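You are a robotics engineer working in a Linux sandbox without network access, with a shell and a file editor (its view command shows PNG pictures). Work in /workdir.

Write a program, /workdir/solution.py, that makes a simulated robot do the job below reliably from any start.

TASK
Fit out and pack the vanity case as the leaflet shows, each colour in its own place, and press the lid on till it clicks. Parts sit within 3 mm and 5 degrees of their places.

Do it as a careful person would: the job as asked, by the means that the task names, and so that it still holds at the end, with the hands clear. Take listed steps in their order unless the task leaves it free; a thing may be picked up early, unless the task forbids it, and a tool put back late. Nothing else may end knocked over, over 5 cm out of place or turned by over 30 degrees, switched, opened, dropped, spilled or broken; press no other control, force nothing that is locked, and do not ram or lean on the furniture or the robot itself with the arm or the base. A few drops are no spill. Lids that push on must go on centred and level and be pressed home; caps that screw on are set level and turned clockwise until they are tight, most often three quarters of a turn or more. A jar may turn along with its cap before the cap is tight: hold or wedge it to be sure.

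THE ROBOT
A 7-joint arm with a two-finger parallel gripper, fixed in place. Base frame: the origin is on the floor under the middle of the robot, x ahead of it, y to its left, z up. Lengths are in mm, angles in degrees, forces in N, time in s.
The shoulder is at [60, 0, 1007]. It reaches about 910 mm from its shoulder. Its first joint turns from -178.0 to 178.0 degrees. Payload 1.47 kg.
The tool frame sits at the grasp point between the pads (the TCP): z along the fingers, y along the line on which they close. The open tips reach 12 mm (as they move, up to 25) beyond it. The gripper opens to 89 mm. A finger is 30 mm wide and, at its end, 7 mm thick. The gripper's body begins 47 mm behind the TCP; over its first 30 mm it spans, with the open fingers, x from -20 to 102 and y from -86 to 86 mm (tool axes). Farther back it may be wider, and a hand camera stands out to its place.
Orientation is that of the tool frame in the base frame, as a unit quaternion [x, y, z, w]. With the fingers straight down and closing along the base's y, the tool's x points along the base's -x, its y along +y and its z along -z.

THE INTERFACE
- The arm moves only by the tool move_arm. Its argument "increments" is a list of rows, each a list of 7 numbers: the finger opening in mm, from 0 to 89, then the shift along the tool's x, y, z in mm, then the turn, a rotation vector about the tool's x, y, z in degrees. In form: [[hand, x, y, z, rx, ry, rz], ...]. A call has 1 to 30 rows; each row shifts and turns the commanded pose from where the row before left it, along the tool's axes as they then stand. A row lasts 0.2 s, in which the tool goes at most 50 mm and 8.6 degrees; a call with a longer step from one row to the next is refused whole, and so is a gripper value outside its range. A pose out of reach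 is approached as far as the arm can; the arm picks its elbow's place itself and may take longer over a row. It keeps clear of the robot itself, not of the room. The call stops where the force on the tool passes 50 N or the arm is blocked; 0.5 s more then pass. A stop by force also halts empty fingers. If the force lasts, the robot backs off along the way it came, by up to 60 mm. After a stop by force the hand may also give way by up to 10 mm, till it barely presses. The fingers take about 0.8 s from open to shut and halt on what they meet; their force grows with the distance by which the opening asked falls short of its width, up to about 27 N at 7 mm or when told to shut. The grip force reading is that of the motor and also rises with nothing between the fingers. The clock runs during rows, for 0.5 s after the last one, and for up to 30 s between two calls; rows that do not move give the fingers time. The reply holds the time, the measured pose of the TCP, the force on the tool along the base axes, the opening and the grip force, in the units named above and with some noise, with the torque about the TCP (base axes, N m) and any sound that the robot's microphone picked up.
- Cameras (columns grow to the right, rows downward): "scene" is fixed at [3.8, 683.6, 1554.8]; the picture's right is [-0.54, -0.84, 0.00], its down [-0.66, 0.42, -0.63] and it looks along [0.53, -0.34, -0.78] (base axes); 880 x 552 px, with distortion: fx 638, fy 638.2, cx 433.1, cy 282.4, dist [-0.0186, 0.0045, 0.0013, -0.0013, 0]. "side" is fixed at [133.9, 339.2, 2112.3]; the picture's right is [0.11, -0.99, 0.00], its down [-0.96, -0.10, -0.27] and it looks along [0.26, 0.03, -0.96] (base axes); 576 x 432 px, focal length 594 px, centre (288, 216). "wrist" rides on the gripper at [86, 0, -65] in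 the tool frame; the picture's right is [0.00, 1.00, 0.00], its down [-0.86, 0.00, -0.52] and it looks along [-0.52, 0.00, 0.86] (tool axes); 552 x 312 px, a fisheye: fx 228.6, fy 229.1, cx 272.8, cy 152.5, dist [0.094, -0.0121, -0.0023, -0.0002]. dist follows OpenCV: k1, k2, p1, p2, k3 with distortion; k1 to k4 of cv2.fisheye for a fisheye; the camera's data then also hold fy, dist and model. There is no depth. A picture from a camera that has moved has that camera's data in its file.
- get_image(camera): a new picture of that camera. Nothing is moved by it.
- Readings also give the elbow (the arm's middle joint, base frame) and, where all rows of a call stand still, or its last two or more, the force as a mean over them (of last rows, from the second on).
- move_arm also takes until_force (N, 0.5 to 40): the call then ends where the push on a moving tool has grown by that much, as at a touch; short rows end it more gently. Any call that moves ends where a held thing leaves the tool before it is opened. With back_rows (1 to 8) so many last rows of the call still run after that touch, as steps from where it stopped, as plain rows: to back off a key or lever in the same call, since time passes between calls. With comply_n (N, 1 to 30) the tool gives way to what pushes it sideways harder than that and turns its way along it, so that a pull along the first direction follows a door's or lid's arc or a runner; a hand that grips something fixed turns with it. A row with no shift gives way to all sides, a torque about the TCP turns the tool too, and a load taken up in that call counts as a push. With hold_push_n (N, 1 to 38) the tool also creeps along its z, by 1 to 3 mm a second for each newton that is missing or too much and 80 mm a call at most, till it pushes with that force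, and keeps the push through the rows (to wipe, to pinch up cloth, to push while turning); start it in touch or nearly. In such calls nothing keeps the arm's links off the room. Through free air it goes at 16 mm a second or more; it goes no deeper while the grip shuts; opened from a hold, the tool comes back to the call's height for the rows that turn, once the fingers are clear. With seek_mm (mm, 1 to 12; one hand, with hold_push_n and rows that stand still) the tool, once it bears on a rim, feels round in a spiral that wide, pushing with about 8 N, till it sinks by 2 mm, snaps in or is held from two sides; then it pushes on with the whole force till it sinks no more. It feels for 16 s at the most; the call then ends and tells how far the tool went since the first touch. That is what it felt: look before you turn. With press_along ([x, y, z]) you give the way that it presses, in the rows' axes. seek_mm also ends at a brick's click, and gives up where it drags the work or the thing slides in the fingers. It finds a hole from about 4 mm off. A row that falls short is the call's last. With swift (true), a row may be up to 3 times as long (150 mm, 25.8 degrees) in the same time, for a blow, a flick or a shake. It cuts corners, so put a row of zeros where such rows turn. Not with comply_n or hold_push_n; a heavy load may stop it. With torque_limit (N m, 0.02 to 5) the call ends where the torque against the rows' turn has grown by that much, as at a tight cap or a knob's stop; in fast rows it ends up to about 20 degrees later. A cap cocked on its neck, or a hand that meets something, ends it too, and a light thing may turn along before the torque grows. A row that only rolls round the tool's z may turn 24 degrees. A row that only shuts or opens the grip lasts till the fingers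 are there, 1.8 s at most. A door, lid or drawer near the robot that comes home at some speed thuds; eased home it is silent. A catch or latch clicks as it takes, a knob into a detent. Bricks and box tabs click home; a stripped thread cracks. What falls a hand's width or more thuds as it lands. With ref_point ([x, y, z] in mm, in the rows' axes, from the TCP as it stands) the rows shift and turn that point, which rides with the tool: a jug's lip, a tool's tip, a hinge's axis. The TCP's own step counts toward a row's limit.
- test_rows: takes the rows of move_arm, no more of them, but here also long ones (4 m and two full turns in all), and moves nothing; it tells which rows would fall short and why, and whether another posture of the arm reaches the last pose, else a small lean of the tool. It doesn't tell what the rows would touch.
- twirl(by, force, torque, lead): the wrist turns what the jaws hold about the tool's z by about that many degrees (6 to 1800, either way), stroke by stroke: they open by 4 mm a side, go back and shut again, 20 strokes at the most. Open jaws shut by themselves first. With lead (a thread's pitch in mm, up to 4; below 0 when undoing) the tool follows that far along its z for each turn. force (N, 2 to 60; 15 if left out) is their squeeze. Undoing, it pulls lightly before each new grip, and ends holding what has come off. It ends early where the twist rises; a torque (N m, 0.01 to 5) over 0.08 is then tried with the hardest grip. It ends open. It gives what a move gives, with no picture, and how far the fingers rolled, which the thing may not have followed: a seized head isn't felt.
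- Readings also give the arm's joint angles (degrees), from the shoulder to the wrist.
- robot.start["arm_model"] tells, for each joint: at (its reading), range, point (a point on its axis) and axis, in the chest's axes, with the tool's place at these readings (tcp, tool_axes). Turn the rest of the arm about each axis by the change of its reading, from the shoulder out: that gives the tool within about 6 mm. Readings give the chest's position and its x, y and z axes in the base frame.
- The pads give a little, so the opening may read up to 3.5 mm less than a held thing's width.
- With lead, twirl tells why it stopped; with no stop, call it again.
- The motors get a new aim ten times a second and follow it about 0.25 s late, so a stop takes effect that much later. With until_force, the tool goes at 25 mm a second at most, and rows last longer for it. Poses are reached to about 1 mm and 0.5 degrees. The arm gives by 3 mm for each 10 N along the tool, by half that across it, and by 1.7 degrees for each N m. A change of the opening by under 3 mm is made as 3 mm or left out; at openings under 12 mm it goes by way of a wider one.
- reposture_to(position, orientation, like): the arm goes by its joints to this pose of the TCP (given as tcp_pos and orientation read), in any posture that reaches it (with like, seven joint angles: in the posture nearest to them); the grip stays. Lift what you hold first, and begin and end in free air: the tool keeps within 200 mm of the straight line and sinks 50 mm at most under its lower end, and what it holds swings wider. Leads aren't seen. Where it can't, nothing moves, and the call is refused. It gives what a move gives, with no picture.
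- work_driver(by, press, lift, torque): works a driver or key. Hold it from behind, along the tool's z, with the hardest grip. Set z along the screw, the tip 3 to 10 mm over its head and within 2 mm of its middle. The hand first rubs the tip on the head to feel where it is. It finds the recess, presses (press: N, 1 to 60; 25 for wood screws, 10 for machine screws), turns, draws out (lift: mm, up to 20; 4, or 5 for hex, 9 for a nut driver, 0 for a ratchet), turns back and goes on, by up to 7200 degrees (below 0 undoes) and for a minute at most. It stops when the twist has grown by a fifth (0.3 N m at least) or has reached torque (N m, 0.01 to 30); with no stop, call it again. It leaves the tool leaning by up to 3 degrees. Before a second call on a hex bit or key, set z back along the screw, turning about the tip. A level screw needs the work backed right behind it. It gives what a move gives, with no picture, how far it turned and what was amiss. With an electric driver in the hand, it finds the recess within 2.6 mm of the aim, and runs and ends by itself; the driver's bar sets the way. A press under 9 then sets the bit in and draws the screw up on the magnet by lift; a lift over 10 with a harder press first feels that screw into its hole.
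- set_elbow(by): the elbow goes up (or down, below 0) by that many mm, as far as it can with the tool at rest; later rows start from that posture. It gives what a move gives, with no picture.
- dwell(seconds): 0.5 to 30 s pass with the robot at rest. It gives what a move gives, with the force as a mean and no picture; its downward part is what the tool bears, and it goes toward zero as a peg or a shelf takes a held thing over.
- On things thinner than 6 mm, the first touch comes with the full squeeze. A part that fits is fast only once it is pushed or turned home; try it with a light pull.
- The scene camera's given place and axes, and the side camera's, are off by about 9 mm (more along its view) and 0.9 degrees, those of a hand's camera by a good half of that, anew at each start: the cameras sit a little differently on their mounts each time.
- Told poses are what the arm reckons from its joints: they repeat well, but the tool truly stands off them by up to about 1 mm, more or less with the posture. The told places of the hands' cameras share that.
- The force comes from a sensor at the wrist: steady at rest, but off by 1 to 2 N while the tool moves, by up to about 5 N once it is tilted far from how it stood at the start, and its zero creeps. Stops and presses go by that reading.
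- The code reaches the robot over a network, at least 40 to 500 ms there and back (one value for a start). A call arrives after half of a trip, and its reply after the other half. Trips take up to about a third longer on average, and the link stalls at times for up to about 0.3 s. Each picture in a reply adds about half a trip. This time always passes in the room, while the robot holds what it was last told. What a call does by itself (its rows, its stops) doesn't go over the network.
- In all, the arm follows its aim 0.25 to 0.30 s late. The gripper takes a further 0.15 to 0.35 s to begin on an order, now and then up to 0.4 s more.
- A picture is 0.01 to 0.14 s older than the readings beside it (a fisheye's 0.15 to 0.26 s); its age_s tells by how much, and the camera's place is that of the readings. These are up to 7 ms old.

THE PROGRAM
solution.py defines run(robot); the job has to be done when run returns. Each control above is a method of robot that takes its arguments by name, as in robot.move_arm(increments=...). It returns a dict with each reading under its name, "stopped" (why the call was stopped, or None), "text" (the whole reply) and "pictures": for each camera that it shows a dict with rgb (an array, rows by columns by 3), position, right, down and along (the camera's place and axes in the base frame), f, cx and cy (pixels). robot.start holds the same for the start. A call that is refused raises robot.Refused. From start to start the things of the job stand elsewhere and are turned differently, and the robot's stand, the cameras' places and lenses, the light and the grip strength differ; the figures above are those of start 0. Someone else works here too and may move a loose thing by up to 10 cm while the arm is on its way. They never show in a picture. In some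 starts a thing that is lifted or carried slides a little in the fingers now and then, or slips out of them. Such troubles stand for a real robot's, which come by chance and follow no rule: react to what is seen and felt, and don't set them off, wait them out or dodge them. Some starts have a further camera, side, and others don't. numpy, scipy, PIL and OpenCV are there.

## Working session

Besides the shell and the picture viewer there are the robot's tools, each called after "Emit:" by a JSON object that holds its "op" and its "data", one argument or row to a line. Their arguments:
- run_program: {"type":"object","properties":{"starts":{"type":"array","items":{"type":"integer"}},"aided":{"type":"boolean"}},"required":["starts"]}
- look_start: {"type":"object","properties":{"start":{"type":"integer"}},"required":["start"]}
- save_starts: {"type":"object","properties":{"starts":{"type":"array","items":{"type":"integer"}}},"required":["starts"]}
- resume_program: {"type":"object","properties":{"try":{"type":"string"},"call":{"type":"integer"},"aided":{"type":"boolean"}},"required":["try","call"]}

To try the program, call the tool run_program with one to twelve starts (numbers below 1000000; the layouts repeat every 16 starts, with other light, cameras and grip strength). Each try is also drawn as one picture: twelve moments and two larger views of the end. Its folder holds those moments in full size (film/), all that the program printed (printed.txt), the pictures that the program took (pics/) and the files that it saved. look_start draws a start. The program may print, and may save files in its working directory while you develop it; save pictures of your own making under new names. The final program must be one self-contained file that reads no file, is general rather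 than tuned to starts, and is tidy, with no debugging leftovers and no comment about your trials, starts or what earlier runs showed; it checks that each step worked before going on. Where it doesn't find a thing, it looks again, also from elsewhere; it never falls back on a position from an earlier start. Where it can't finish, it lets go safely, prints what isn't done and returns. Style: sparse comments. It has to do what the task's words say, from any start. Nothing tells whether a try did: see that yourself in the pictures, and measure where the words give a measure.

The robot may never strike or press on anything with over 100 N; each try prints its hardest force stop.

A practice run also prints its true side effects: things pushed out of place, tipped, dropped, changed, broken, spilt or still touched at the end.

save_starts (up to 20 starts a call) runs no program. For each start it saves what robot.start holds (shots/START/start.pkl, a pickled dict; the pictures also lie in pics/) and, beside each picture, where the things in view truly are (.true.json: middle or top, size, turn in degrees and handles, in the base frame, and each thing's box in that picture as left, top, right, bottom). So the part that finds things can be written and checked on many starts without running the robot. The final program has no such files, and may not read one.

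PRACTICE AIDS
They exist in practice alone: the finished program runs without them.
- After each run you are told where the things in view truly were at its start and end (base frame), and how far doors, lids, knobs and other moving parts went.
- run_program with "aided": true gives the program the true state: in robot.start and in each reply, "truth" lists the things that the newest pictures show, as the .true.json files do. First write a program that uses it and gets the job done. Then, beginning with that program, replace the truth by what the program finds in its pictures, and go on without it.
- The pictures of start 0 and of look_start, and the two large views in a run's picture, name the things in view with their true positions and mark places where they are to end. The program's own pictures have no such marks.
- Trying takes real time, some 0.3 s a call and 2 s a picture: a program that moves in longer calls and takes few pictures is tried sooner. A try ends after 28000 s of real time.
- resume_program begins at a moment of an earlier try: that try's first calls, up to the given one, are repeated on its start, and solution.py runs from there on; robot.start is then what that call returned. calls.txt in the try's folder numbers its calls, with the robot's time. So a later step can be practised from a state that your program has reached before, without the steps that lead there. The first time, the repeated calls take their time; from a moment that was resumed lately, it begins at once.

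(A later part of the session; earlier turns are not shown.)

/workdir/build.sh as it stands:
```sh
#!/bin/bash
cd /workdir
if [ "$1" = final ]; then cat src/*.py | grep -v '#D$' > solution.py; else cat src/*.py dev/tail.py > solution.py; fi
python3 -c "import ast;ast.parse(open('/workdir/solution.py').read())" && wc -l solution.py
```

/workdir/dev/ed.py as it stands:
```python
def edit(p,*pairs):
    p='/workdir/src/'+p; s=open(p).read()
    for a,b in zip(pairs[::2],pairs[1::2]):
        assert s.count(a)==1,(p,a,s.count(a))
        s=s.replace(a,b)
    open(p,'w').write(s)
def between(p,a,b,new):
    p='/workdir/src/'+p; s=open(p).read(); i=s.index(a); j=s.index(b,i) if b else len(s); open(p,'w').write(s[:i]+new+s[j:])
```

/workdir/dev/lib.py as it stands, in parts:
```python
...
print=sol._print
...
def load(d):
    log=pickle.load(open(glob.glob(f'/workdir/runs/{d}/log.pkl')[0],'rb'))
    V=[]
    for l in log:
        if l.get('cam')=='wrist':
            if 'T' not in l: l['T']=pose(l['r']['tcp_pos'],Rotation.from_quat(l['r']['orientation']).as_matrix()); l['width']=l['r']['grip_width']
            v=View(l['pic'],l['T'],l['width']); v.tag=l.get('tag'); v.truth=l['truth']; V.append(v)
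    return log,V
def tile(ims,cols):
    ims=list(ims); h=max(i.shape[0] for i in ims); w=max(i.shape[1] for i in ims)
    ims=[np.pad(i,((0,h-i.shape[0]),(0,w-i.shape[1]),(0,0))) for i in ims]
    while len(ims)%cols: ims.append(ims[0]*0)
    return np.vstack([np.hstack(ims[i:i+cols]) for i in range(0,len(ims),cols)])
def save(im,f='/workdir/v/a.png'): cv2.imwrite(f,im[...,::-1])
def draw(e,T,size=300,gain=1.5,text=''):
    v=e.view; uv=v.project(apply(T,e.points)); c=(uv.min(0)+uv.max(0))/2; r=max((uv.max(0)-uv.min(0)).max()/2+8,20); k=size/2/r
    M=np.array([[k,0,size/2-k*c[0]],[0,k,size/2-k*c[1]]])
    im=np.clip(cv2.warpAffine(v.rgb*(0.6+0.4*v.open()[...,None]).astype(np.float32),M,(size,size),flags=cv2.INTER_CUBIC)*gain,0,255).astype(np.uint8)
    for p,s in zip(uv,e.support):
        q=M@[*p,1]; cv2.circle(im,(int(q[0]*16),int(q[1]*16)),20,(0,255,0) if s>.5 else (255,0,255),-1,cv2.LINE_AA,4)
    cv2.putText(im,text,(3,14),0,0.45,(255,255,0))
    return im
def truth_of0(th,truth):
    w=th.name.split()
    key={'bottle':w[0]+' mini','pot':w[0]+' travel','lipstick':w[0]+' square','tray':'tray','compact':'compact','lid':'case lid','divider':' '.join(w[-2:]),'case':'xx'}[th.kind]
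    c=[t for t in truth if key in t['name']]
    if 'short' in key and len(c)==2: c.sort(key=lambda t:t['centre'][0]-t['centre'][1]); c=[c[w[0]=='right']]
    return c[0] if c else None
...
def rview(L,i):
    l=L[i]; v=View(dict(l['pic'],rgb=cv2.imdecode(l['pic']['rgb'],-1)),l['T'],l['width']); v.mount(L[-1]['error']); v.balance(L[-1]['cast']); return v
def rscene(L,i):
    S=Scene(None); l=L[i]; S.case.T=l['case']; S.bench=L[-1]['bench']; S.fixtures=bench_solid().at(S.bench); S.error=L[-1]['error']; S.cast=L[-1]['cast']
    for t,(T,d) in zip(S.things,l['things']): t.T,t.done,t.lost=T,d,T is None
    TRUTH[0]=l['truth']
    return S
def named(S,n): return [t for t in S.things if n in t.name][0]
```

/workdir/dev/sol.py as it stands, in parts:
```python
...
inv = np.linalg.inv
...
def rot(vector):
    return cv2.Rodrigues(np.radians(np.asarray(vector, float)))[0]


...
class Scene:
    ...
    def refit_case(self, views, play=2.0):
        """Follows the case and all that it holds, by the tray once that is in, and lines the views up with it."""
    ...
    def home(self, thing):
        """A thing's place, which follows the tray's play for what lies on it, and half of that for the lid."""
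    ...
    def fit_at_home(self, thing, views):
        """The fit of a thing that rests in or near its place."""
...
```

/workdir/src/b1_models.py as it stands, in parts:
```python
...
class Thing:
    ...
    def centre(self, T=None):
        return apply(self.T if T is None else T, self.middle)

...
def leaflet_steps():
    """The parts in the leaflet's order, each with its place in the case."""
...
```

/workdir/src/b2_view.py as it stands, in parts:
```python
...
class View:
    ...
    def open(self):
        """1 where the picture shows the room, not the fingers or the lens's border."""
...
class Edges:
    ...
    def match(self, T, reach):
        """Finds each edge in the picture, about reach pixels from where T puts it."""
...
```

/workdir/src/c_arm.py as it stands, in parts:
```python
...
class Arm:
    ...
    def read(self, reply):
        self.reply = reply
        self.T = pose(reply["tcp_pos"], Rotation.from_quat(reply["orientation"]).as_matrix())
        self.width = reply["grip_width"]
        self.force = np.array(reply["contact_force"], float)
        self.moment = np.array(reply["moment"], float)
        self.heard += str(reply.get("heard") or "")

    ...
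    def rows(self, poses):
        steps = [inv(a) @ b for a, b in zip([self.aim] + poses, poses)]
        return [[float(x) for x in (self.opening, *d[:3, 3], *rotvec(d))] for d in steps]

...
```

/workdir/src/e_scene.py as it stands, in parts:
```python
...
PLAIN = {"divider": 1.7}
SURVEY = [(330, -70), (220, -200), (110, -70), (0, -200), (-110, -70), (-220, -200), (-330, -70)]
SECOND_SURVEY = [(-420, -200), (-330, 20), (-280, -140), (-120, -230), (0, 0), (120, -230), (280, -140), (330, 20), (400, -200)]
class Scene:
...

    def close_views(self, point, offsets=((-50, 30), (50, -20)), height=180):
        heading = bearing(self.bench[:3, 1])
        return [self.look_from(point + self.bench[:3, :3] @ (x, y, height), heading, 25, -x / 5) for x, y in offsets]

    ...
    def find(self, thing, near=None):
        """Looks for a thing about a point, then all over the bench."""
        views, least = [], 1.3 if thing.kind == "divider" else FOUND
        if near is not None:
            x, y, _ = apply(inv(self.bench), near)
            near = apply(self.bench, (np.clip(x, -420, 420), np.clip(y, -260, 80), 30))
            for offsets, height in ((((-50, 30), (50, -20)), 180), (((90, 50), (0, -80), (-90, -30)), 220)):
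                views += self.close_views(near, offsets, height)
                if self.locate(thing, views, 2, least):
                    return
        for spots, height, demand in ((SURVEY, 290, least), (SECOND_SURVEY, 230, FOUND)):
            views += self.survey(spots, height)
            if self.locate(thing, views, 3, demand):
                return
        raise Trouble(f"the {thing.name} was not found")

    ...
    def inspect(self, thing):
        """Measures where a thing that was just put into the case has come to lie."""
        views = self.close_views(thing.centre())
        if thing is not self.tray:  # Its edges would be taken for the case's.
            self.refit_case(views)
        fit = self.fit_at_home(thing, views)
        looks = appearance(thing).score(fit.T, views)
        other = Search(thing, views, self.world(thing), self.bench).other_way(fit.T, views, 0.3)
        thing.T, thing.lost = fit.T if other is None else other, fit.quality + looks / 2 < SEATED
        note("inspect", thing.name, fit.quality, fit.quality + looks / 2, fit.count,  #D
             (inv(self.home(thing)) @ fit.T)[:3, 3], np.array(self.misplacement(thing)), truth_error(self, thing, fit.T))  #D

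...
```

```bash
cd /workdir; for s in 155 154 150 145; do echo == $s; grep -E "inspect|audit|nudge|calibrated" runs/032_start$s/notes.txt | grep -v divider | cut -c1-150; done
```

```text
== 155
  22.6 p3   calibrated [-3.68 -2.18  1.78  0.48 -0.27 -0.02] 0.76 [596.78 384.82 758.45]
 310.6 p27  inspect red bottle 0.58 1.11 162 [-0.47 -0.81  0.04] [0.94 0.01] 
 368.9 p35  inspect purple bottle 0.57 1.06 162 [ 0.82 -0.43  0.06] [0.93 0.01] 
 417.8 p40  inspect teal bottle 0.59 1.08 165 [ 2.07 -0.03  0.05] [2.08 0.01] 
 417.8 p40  nudge 0.16
 445.4 p43  inspect teal bottle 0.58 1.07 165 [ 1.07 -0.87  0.07] [1.38 0.  ] 
 493.4 p48  inspect green pot 0.48 0.95 236 [-0.76  0.65  0.12] [1.01 0.  ] 
 540.3 p53  inspect blue pot 0.41 0.95 235 [ 1.34 -0.31  0.12] [1.38 0.01] 
 588.8 p58  inspect yellow pot 0.52 1.10 233 [2.05 0.41 0.09] [2.09 0.  ] 
 588.8 p58  nudge 6.85
 619.0 p61  inspect yellow pot 0.50 1.07 238 [-0.61  0.55  0.09] [0.83 0.  ] 
 627.9 p64  audit red bottle 1.23 0.18 [-0.62 -0.73  0.  ]
 627.9 p64  audit purple bottle 1.08 0.28 [ 0.56 -0.41 -0.02]
 627.9 p64  audit teal bottle 1.25 0.38 [ 0.87 -0.55  0.01]
 627.9 p64  audit green pot 0.98 0.29 [-0.95  0.85  0.06]
 627.9 p64  audit blue pot 1.00 0.09 [ 1.31 -0.26  0.06]
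 627.9 p64  audit yellow pot 1.10 0.37 [-0.56  0.2   0.05]
 671.9 p69  inspect tray 0.72 1.34 1036 [-0.41  0.33 -0.29] [0.64 0.28] 
 776.2 p79  inspect silver lipstick 0.42 0.91 354 [ 0.06 -0.38  0.1 ] [0.4  0.07] 
 822.1 p84  inspect orange lipstick 0.56 1.10 360 [ 1.46 -0.77  0.07] [1.65 0.88] 
 870.9 p89  inspect black lipstick 0.36 0.75 362 [ 2.1  -1.61  0.02] [2.65 0.74] 
 870.9 p89  nudge 4.94
 900.7 p92  inspect black lipstick 0.38 0.81 362 [ 0.14 -1.74  0.01] [1.74 0.65] 
 944.4 p97  inspect compact 0.40 1.04 255 [-0.4  -0.52 -0.22] [0.81 1.1 ] 
 953.0 p100 audit silver lipstick 1.31 0.72 [-0.29 -0.73 -0.02]
 953.0 p100 audit orange lipstick 1.05 0.59 [ 1.34 -0.28  0.07]
 953.0 p100 audit black lipstick 1.21 0.75 [-0.   -1.79 -0.07]
 953.0 p100 audit compact 1.24 2.10 [-0.84 -0.76 -0.26]
1038.3 p105 inspect lid 0.62 1.17 1191 [0.28 0.9  0.78] [1.21 0.31] 
== 154
  23.2 p3   calibrated [  1.34   1.32 -13.17   0.13   0.11  -0.14] 0.80 [632.75 352.48 758.25]
 292.7 p27  inspect red bottle 0.59 1.17 137 [0.51 0.12 0.03] [0.52 0.  ] 
 338.2 p32  inspect purple bottle 0.58 1.08 138 [-0.92  1.23  0.06] [1.54 0.  ] 
 383.5 p37  inspect teal bottle 0.61 1.11 137 [0.11 0.25 0.04] [0.27 0.  ] 
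 429.9 p42  inspect green pot 0.54 1.04 197 [0.27 0.38 0.1 ] [0.48 0.  ] 
 474.6 p47  inspect blue pot 0.46 1.03 196 [-0.94  0.33  0.1 ] [1.   0.01] 
 522.8 p52  inspect yellow pot 0.47 1.04 194 [-1.28 -0.65  0.04] [1.43 0.  ] 
 531.1 p55  audit red bottle 1.27 0.37 [0.22 0.34 0.  ]
 531.1 p55  audit purple bottle 1.13 0.26 [-1.16  1.32  0.02]
 531.1 p55  audit teal bottle 1.34 0.30 [-0.11  0.45  0.01]
 531.1 p55  audit green pot 1.02 0.37 [-0.08  0.45  0.05]
 531.1 p55  audit blue pot 1.03 0.69 [-0.3   0.08  0.07]
 531.1 p55  audit yellow pot 1.08 0.42 [-1.43 -1.03  0.01]
 577.2 p60  inspect tray 0.78 1.40 1019 [-0.46 -0.44  0.24] [0.64 0.22] 
 673.6 p70  inspect silver lipstick 0.46 0.93 293 [0.55 0.56 0.09] [0.79 0.2 ] 
 720.3 p75  inspect orange lipstick 0.55 1.11 288 [1.52 0.24 0.08] [1.54 0.85] 
 772.0 p80  inspect black lipstick 0.37 0.81 303 [-1.42 -1.09 -0.02] [1.79 1.1 ] 
 818.7 p85  inspect compact 0.36 1.02 229 [ 1.6  -0.18 -0.18] [1.59 0.87] 
 826.7 p88  audit silver lipstick 1.24 0.60 [0.13 0.51 0.05]
 826.7 p88  audit orange lipstick 1.10 0.94 [1.54 1.02 0.1 ]
 826.7 p88  audit black lipstick 1.19 1.85 [-1.18 -0.35  0.01]
 826.7 p88  audit compact 1.05 4.82 [ 0.03 -1.11  2.4 ]
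 833.0 p90  inspect compact 0.34 0.92 220 [-0.32  1.91 -0.69] [1.85 1.89] 
 912.7 p95  inspect lid 0.66 1.22 1169 [-1.49 -1.28  0.8 ] [2.09 0.11] 
== 150
  21.6 p3   calibrated [-3.84  3.55  1.44 -0.15  0.82 -0.56] 0.76 [456.25 315.35 758.83]
 307.4 p27  inspect red bottle 0.55 1.09 165 [-0.43 -1.9   0.05] [1.95 0.  ] 
 353.3 p32  inspect purple bottle 0.55 1.03 162 [-0.03 -0.45  0.06] [0.46 0.01] 
 398.6 p37  inspect teal bottle 0.57 1.05 166 [ 0.56 -1.43  0.05] [1.54 0.01] 
 446.8 p42  inspect green pot 0.46 0.97 239 [0.14 0.68 0.11] [0.71 0.  ] 
 548.5 p52  inspect blue pot 0.41 0.99 232 [ 0.48 -0.72  0.12] [0.87 0.  ] 
 593.3 p57  inspect yellow pot 0.44 1.03 236 [-0.19  0.21  0.09] [0.3 0. ] 
 601.5 p60  audit red bottle 1.22 0.43 [-0.68 -1.56 -0.01]
 601.5 p60  audit purple bottle 1.09 0.16 [-0.17 -0.41  0.03]
 601.5 p60  audit teal bottle 1.27 0.31 [ 0.48 -1.15  0.  ]
 601.5 p60  audit green pot 0.97 0.49 [-0.33  0.58  0.06]
 601.5 p60  audit blue pot 1.03 0.21 [ 0.29 -0.76  0.07]
 601.5 p60  audit yellow pot 1.12 0.31 [-0.32 -0.06  0.03]
 643.6 p65  inspect tray 0.72 1.33 1033 [-0.11  0.62  0.28] [0.68 0.11] 
 796.0 p81  inspect silver lipstick 0.48 0.96 287 [1.47 0.54 0.15] [1.57 0.19] 
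 841.4 p86  inspect orange lipstick 0.49 1.02 326 [ 0.49 -1.82  0.05] [1.89 0.18] 
 886.5 p91  inspect black lipstick 0.34 0.80 284 [-1.95 -0.16 -0.03] [1.95 0.74] 
 936.7 p96  inspect compact 0.44 1.11 245 [-0.54  1.1  -0.33] [1.46 1.71] 
 944.8 p99  audit silver lipstick 1.24 0.94 [0.93 0.88 0.13]
 944.8 p99  audit orange lipstick 1.11 2.12 [ 0.49 -0.2   0.09]
 944.8 p99  audit black lipstick 1.10 1.02 [-1.77  0.67  0.02]
 944.8 p99  audit compact 1.25 2.58 [-0.91  0.66 -0.05]
 951.2 p101 inspect compact 0.39 1.05 255 [-0.35  0.74  0.25] [1.07 1.72] 
1019.7 p106 inspect lid 0.64 1.19 1180 [ 0.48 -0.83  0.93] [1.39 0.27] 
== 145
  23.4 p3   calibrated [ 1.15 -0.28 -5.03  0.08 -0.01  0.4 ] 0.84 [597.9  385.01 757.77]
 322.3 p27  inspect red bottle 0.63 1.20 145 [ 0.26 -0.77  0.02] [0.82 0.01] 
 369.8 p32  inspect purple bottle 0.62 1.14 146 [ 0.2  -0.58  0.03] [0.62 0.01] 
 422.3 p37  inspect teal bottle 0.67 1.21 145 [ 1.29 -0.91  0.05] [1.58 0.  ] 
 473.4 p42  inspect green pot 0.63 1.13 220 [-0.96  0.05  0.06] [0.96 0.  ] 
 547.6 p50  inspect blue pot 0.55 1.13 219 [0.26 0.25 0.09] [0.37 0.01] 
 598.4 p55  inspect yellow pot 0.59 1.18 221 [0.64 0.86 0.02] [1.07 0.  ] 
 608.4 p58  audit red bottle 1.31 0.31 [ 0.04 -0.56 -0.02]
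 608.4 p58  audit purple bottle 1.18 0.11 [ 0.26 -0.51 -0.02]
 608.4 p58  audit teal bottle 1.36 0.46 [ 0.94 -0.62 -0.01]
 608.4 p58  audit green pot 1.09 0.31 [-1.25  0.15  0.05]
 608.4 p58  audit blue pot 1.10 0.14 [0.38 0.29 0.06]
 608.4 p58  audit yellow pot 1.19 0.19 [0.63 0.68 0.02]
 655.5 p63  inspect tray 0.82 1.47 1020 [0.05 0.56 0.05] [0.62 0.21] 
 705.8 p68  inspect silver lipstick 0.49 1.01 307 [ 0.68 -0.37  0.07] [0.78 0.32] 
 754.8 p73  inspect orange lipstick 0.62 1.19 311 [ 0.49 -1.53  0.07] [1.61 0.83] 
 810.4 p78  inspect black lipstick 0.49 0.97 305 [-0.24 -1.38  0.03] [1.4  1.08] 
 918.1 p88  inspect compact 0.43 1.09 252 [1.07 0.42 1.68] [2.35 3.49] 
 927.7 p91  audit silver lipstick 1.33 0.61 [ 0.79 -0.62  0.07]
 927.7 p91  audit orange lipstick 1.11 0.70 [ 0.36 -0.89  0.08]
 927.7 p91  audit black lipstick 1.30 1.91 [-0.29 -0.48  0.02]
 927.7 p91  audit compact 1.34 1.78 [1.59 0.57 0.14]
1019.2 p96  inspect lid 0.70 1.29 1180 [0.62 1.1  0.51] [1.39 0.3 ] 
```

```bash
cd /workdir/dev; export OMP_NUM_THREADS=1; cat > t41.py <<'E'
"""measured against true offsets from home, aided runs"""
from lib import *
import re
R=rot(Z*-45); rows=collections.defaultdict(list)
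for d in sorted(glob.glob('/workdir/runs/029*')+glob.glob('/workdir/runs/03[01]*')):
    if '134' in d: continue
    L=pickle.load(open(d+'/log.pkl','rb')); N=open(d+'/notes.txt').read().split('\n')
    case=[t for l in L if l['truth'] for t in l['truth'] if t['name']=='vanity case']
    first=set()
    for n in N:
        m=re.match(r'\s*[\d.]+ p(\d+)\s+(inspect|audit) (\w+ (?:bottle|pot|lipstick)|compact|tray) .*?\[(.*?)\]',n)
        if not m: continue
        p=int(m[1]); name=m[3]; meas=np.array(m[4].split(),float)
        th=[t for t in leaflet_steps() if t.name==name][0]
        tr=L[p]['truth']; t=truth_of0(th,tr); c=[x for x in tr if x['name']=='vanity case']; ty=[x for x in tr if 'tray' in x['name']]
        if not t or not c: continue
        ref=ty[0] if th.kind in('lipstick','compact') else c[0]
        off=(np.array(t['centre'])-ref['centre'])@R-th.place[:3,3]
        if np.abs(off[:2]).max()>6: continue
        rows[(m[2],name)].append([*meas[:2],*off[:2]])
for k in sorted(rows):
    a=np.array(rows[k]); e=a[:,:2]-a[:,2:]
    print(f'{k[0]:8}{k[1]:17}',len(a),'true mean',a[:,2:].mean(0),'sd',a[:,2:].std(0),'| meas-true mean',e.mean(0),'sd',e.std(0))
E
python3 t41.py; python3 - <<'E'
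import pickle
L=pickle.load(open('/workdir/runs/030_start110/log.pkl','rb'))
for t in L[-1]['truth']: print(t)
E
```

```text
audit   black lipstick    30 true mean [-0.4   0.22] sd [0.94 0.83] | meas-true mean [0.27 0.1 ] sd [0.49 0.39]
audit   blue pot          30 true mean [0.4  0.14] sd [1.19 0.9 ] | meas-true mean [0.1  0.08] sd [0.37 0.44]
audit   compact           30 true mean [ 0.54 -0.16] sd [0.88 1.08] | meas-true mean [-0.47  0.24] sd [0.63 0.51]
audit   green pot         30 true mean [0.11 0.05] sd [0.61 0.83] | meas-true mean [-0.12  0.09] sd [0.33 0.5 ]
audit   orange lipstick   30 true mean [-0.07  0.09] sd [0.89 0.87] | meas-true mean [0.2  0.26] sd [0.41 0.61]
audit   purple bottle     30 true mean [-0.09 -0.12] sd [0.87 0.78] | meas-true mean [0.22 0.18] sd [0.5  0.38]
audit   red bottle        30 true mean [-0.12 -0.09] sd [0.95 0.88] | meas-true mean [0.11 0.14] sd [0.41 0.44]
audit   silver lipstick   30 true mean [-0.28  0.27] sd [0.83 0.88] | meas-true mean [ 0.33 -0.  ] sd [0.5  0.46]
audit   teal bottle       30 true mean [-0.11 -0.09] sd [0.75 0.81] | meas-true mean [0.08 0.2 ] sd [0.42 0.47]
audit   yellow pot        29 true mean [0.17 0.03] sd [0.86 0.78] | meas-true mean [ 0.13 -0.17] sd [0.28 0.47]
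inspect black lipstick    37 true mean [-0.35  0.08] sd [1.07 1.07] | meas-true mean [ 0.23 -0.79] sd [0.5  0.57]
inspect compact           43 true mean [ 0.5  -0.12] sd [0.89 1.04] | meas-true mean [-0.1   0.37] sd [0.71 0.53]
inspect orange lipstick   35 true mean [ 0.04 -0.06] sd [0.86 0.76] | meas-true mean [ 0.26 -0.47] sd [0.43 0.5 ]
inspect purple bottle     33 true mean [ 0.11 -0.09] sd [1.   0.76] | meas-true mean [0.24 0.03] sd [0.46 0.41]
inspect red bottle        33 true mean [ 0.06 -0.07] sd [1.05 0.95] | meas-true mean [ 0.31 -0.14] sd [0.4  0.44]
inspect teal bottle       31 true mean [-0.09 -0.12] sd [0.78 0.9 ] | meas-true mean [ 0.29 -0.01] sd [0.43 0.44]
inspect tray              30 true mean [-0.02 -0.12] sd [0.67 0.49] | meas-true mean [-0.37 -0.12] sd [0.86 0.64]
{'name': 'long divider', 'centre': [493.0, 350.0, 783.0], 'size': [209.0, 3.0, 40.0], 'yaw': -45.0, 'tilt': 0, 'foot_top_z': [763.0, 803.0]}
{'name': 'short divider', 'centre': [468.0, 375.0, 783.0], 'size': [139.0, 3.0, 40.0], 'yaw': -135.0, 'tilt': 0, 'foot_top_z': [763.0, 803.0]}
{'name': 'short divider', 'centre': [517.0, 325.0, 783.0], 'size': [139.0, 3.0, 40.0], 'yaw': 45.0, 'tilt': 0, 'foot_top_z': [763.0, 803.0]}
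{'name': 'red mini polish bottle', 'centre': [469.0, 423.0, 790.0], 'size': [32.0, 32.0, 54.0], 'yaw': -7.0, 'tilt': 0, 'foot_top_z': [763.0, 817.0]}
{'name': 'purple mini polish bottle', 'centre': [518.0, 375.0, 790.0], 'size': [32.0, 32.0, 54.0], 'yaw': 19.0, 'tilt': 0, 'foot_top_z': [763.0, 817.0]}
{'name': 'teal mini polish bottle', 'centre': [568.0, 324.0, 790.0], 'size': [32.0, 32.0, 54.0], 'yaw': -134.0, 'tilt': 0, 'foot_top_z': [763.0, 817.0]}
{'name': 'green travel pot', 'centre': [418.0, 374.0, 787.0], 'size': [40.0, 40.0, 48.0], 'yaw': 135.0, 'tilt': 0, 'foot_top_z': [763.0, 811.0]}
{'name': 'blue travel pot', 'centre': [468.0, 324.0, 787.0], 'size': [40.0, 40.0, 48.0], 'yaw': -64.0, 'tilt': 0, 'foot_top_z': [763.0, 811.0]}
{'name': 'yellow travel pot', 'centre': [518.0, 275.0, 787.0], 'size': [40.0, 40.0, 48.0], 'yaw': 159.0, 'tilt': 0, 'foot_top_z': [763.0, 811.0]}
{'name': 'lift-out tray', 'centre': [493.0, 350.0, 837.0], 'size': [208.0, 138.0, 34.0], 'yaw': -45.0, 'tilt': 0, 'foot_top_z': [820.0, 854.0]}
{'name': 'black square lipstick', 'centre': [487.0, 418.0, 834.0], 'size': [74.0, 20.0, 20.0], 'yaw': -45.0, 'tilt': 0, 'foot_top_z': [824.0, 844.0]}
{'name': 'orange square lipstick', 'centre': [457.0, 386.0, 834.0], 'size': [74.0, 20.0, 20.0], 'yaw': -45.0, 'tilt': 0, 'foot_top_z': [824.0, 844.0]}
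{'name': 'silver square lipstick', 'centre': [426.0, 355.0, 834.0], 'size': [74.0, 20.0, 20.0], 'yaw': -45.0, 'tilt': 0, 'foot_top_z': [824.0, 844.0]}
{'name': 'bronzer compact', 'centre': [534.0, 310.0, 832.0], 'size': [56.0, 56.0, 17.0], 'yaw': -173.0, 'tilt': 0, 'foot_top_z': [824.0, 841.0]}
{'name': 'vanity case lid', 'centre': [492.0, 350.0, 863.0], 'size': [220.0, 150.0, 70.0], 'yaw': -45.0, 'tilt': 0, 'foot_top_z': [828.0, 898.0]}
{'name': 'vanity case', 'centre': [492.0, 350.0, 793.0], 'size': [220.0, 150.0, 70.0], 'yaw': -45.0, 'tilt': 0, 'foot_top_z': [758.0, 828.0]}
```

```bash
cd /workdir/dev; export OMP_NUM_THREADS=1; cat > t42.py <<'E'
"""lipstick inspection bias by view"""
from lib import *
import re
R=rot(Z*-45); rows=collections.defaultdict(list); ims=[]
for d in sorted(glob.glob('/workdir/runs/029*')+glob.glob('/workdir/runs/03[01]*')):
    if '134' in d: continue
    L=pickle.load(open(d+'/log.pkl','rb')); N=open(d+'/notes.txt').read().split('\n')
    for n in N:
        m=re.match(r'\s*[\d.]+ p(\d+)\s+inspect (\w+ lipstick) ',n)
        if not m: continue
        p=int(m[1]); S=rscene(L,p); th=named(S,m[2]); tr=L[p]['truth']; t=truth_of0(th,tr); ty=[x for x in tr if 'tray' in x['name']]
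        if not t or not ty: continue
        off=((np.array(t['centre'])-ty[0]['centre'])@R-th.place[:3,3])[:2]
        if np.abs(off).max()>6: continue
        V=[rview(L,p-1),rview(L,p)]; S.refit_case(V)
        out=[]
        for vs in (V,V[:1],V[1:]):
            f=S.fit_at_home(th,vs); out+=list((inv(S.home(th))@f.T)[:2,3]-off)
            if vs is V and len(ims)<12 and m[2][0] in 'bo' and '10' in d[-3:]: ims+=[draw(e,f.T,400,1.2,m[2]) for e in f.edges]
        rows[m[2]].append(out)
for k,a in rows.items(): a=np.array(a); print(k,len(a),a.mean(0),a.std(0))
save(tile(ims[:8],4))
E
python3 t42.py
```

```text
silver lipstick 34 [ 0.3   0.36  1.28 -0.37  0.07  0.66] [0.48 0.52 0.51 0.4  0.49 0.43]
orange lipstick 35 [ 0.26 -0.47  0.72 -0.83  0.09  0.11] [0.43 0.5  0.5  0.44 0.39 0.43]
black lipstick 37 [ 0.23 -0.79  0.68 -1.21  0.15 -0.45] [0.5  0.57 0.76 0.77 0.51 0.68]
```

View /workdir/v/a.png

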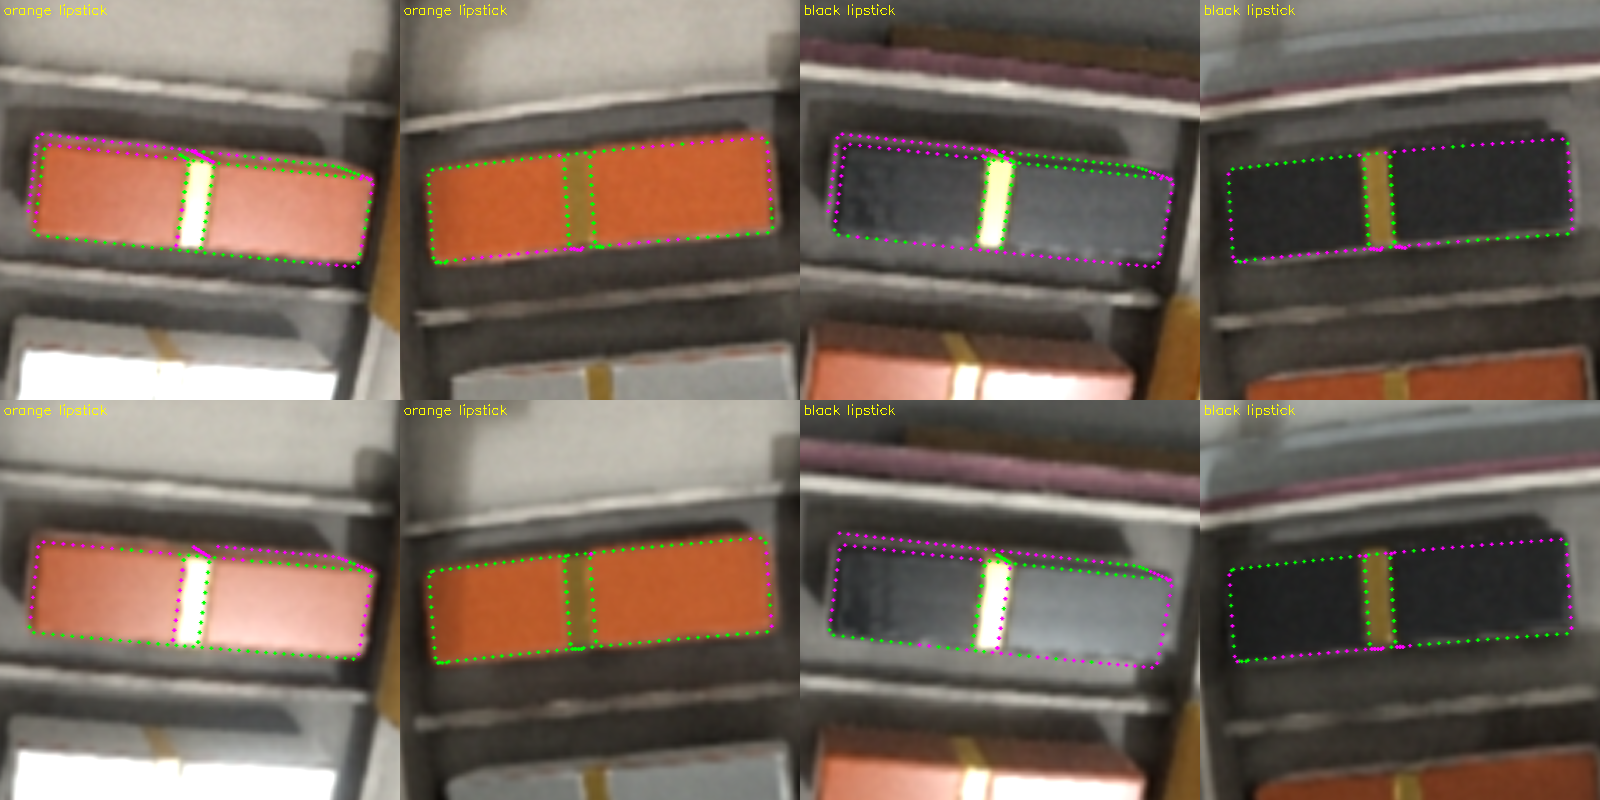

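```bash
cd /workdir/dev; export OMP_NUM_THREADS=1; python3 - <<'E'
from ed import *
edit('e_scene.py',"SURVEY = [(330, -70)","CLOSE_BY, ALONG_AXIS = ((-50, 30), (50, -20)), ((-10, 0), (50, 0))\nSURVEY = [(330, -70)",
"offsets=((-50, 30), (50, -20)), height=180","offsets=CLOSE_BY, height=180",
"((((-50, 30), (50, -20)), 180), (((90, 50)","((CLOSE_BY, 180), (((90, 50)",
"        views = self.close_views(thing.centre())\n","        views = self.close_views(thing.centre(), ALONG_AXIS if thing.kind == \"lipstick\" else CLOSE_BY)\n")
E
cd ..; ./build.sh
```

```text
2218 solution.py
```

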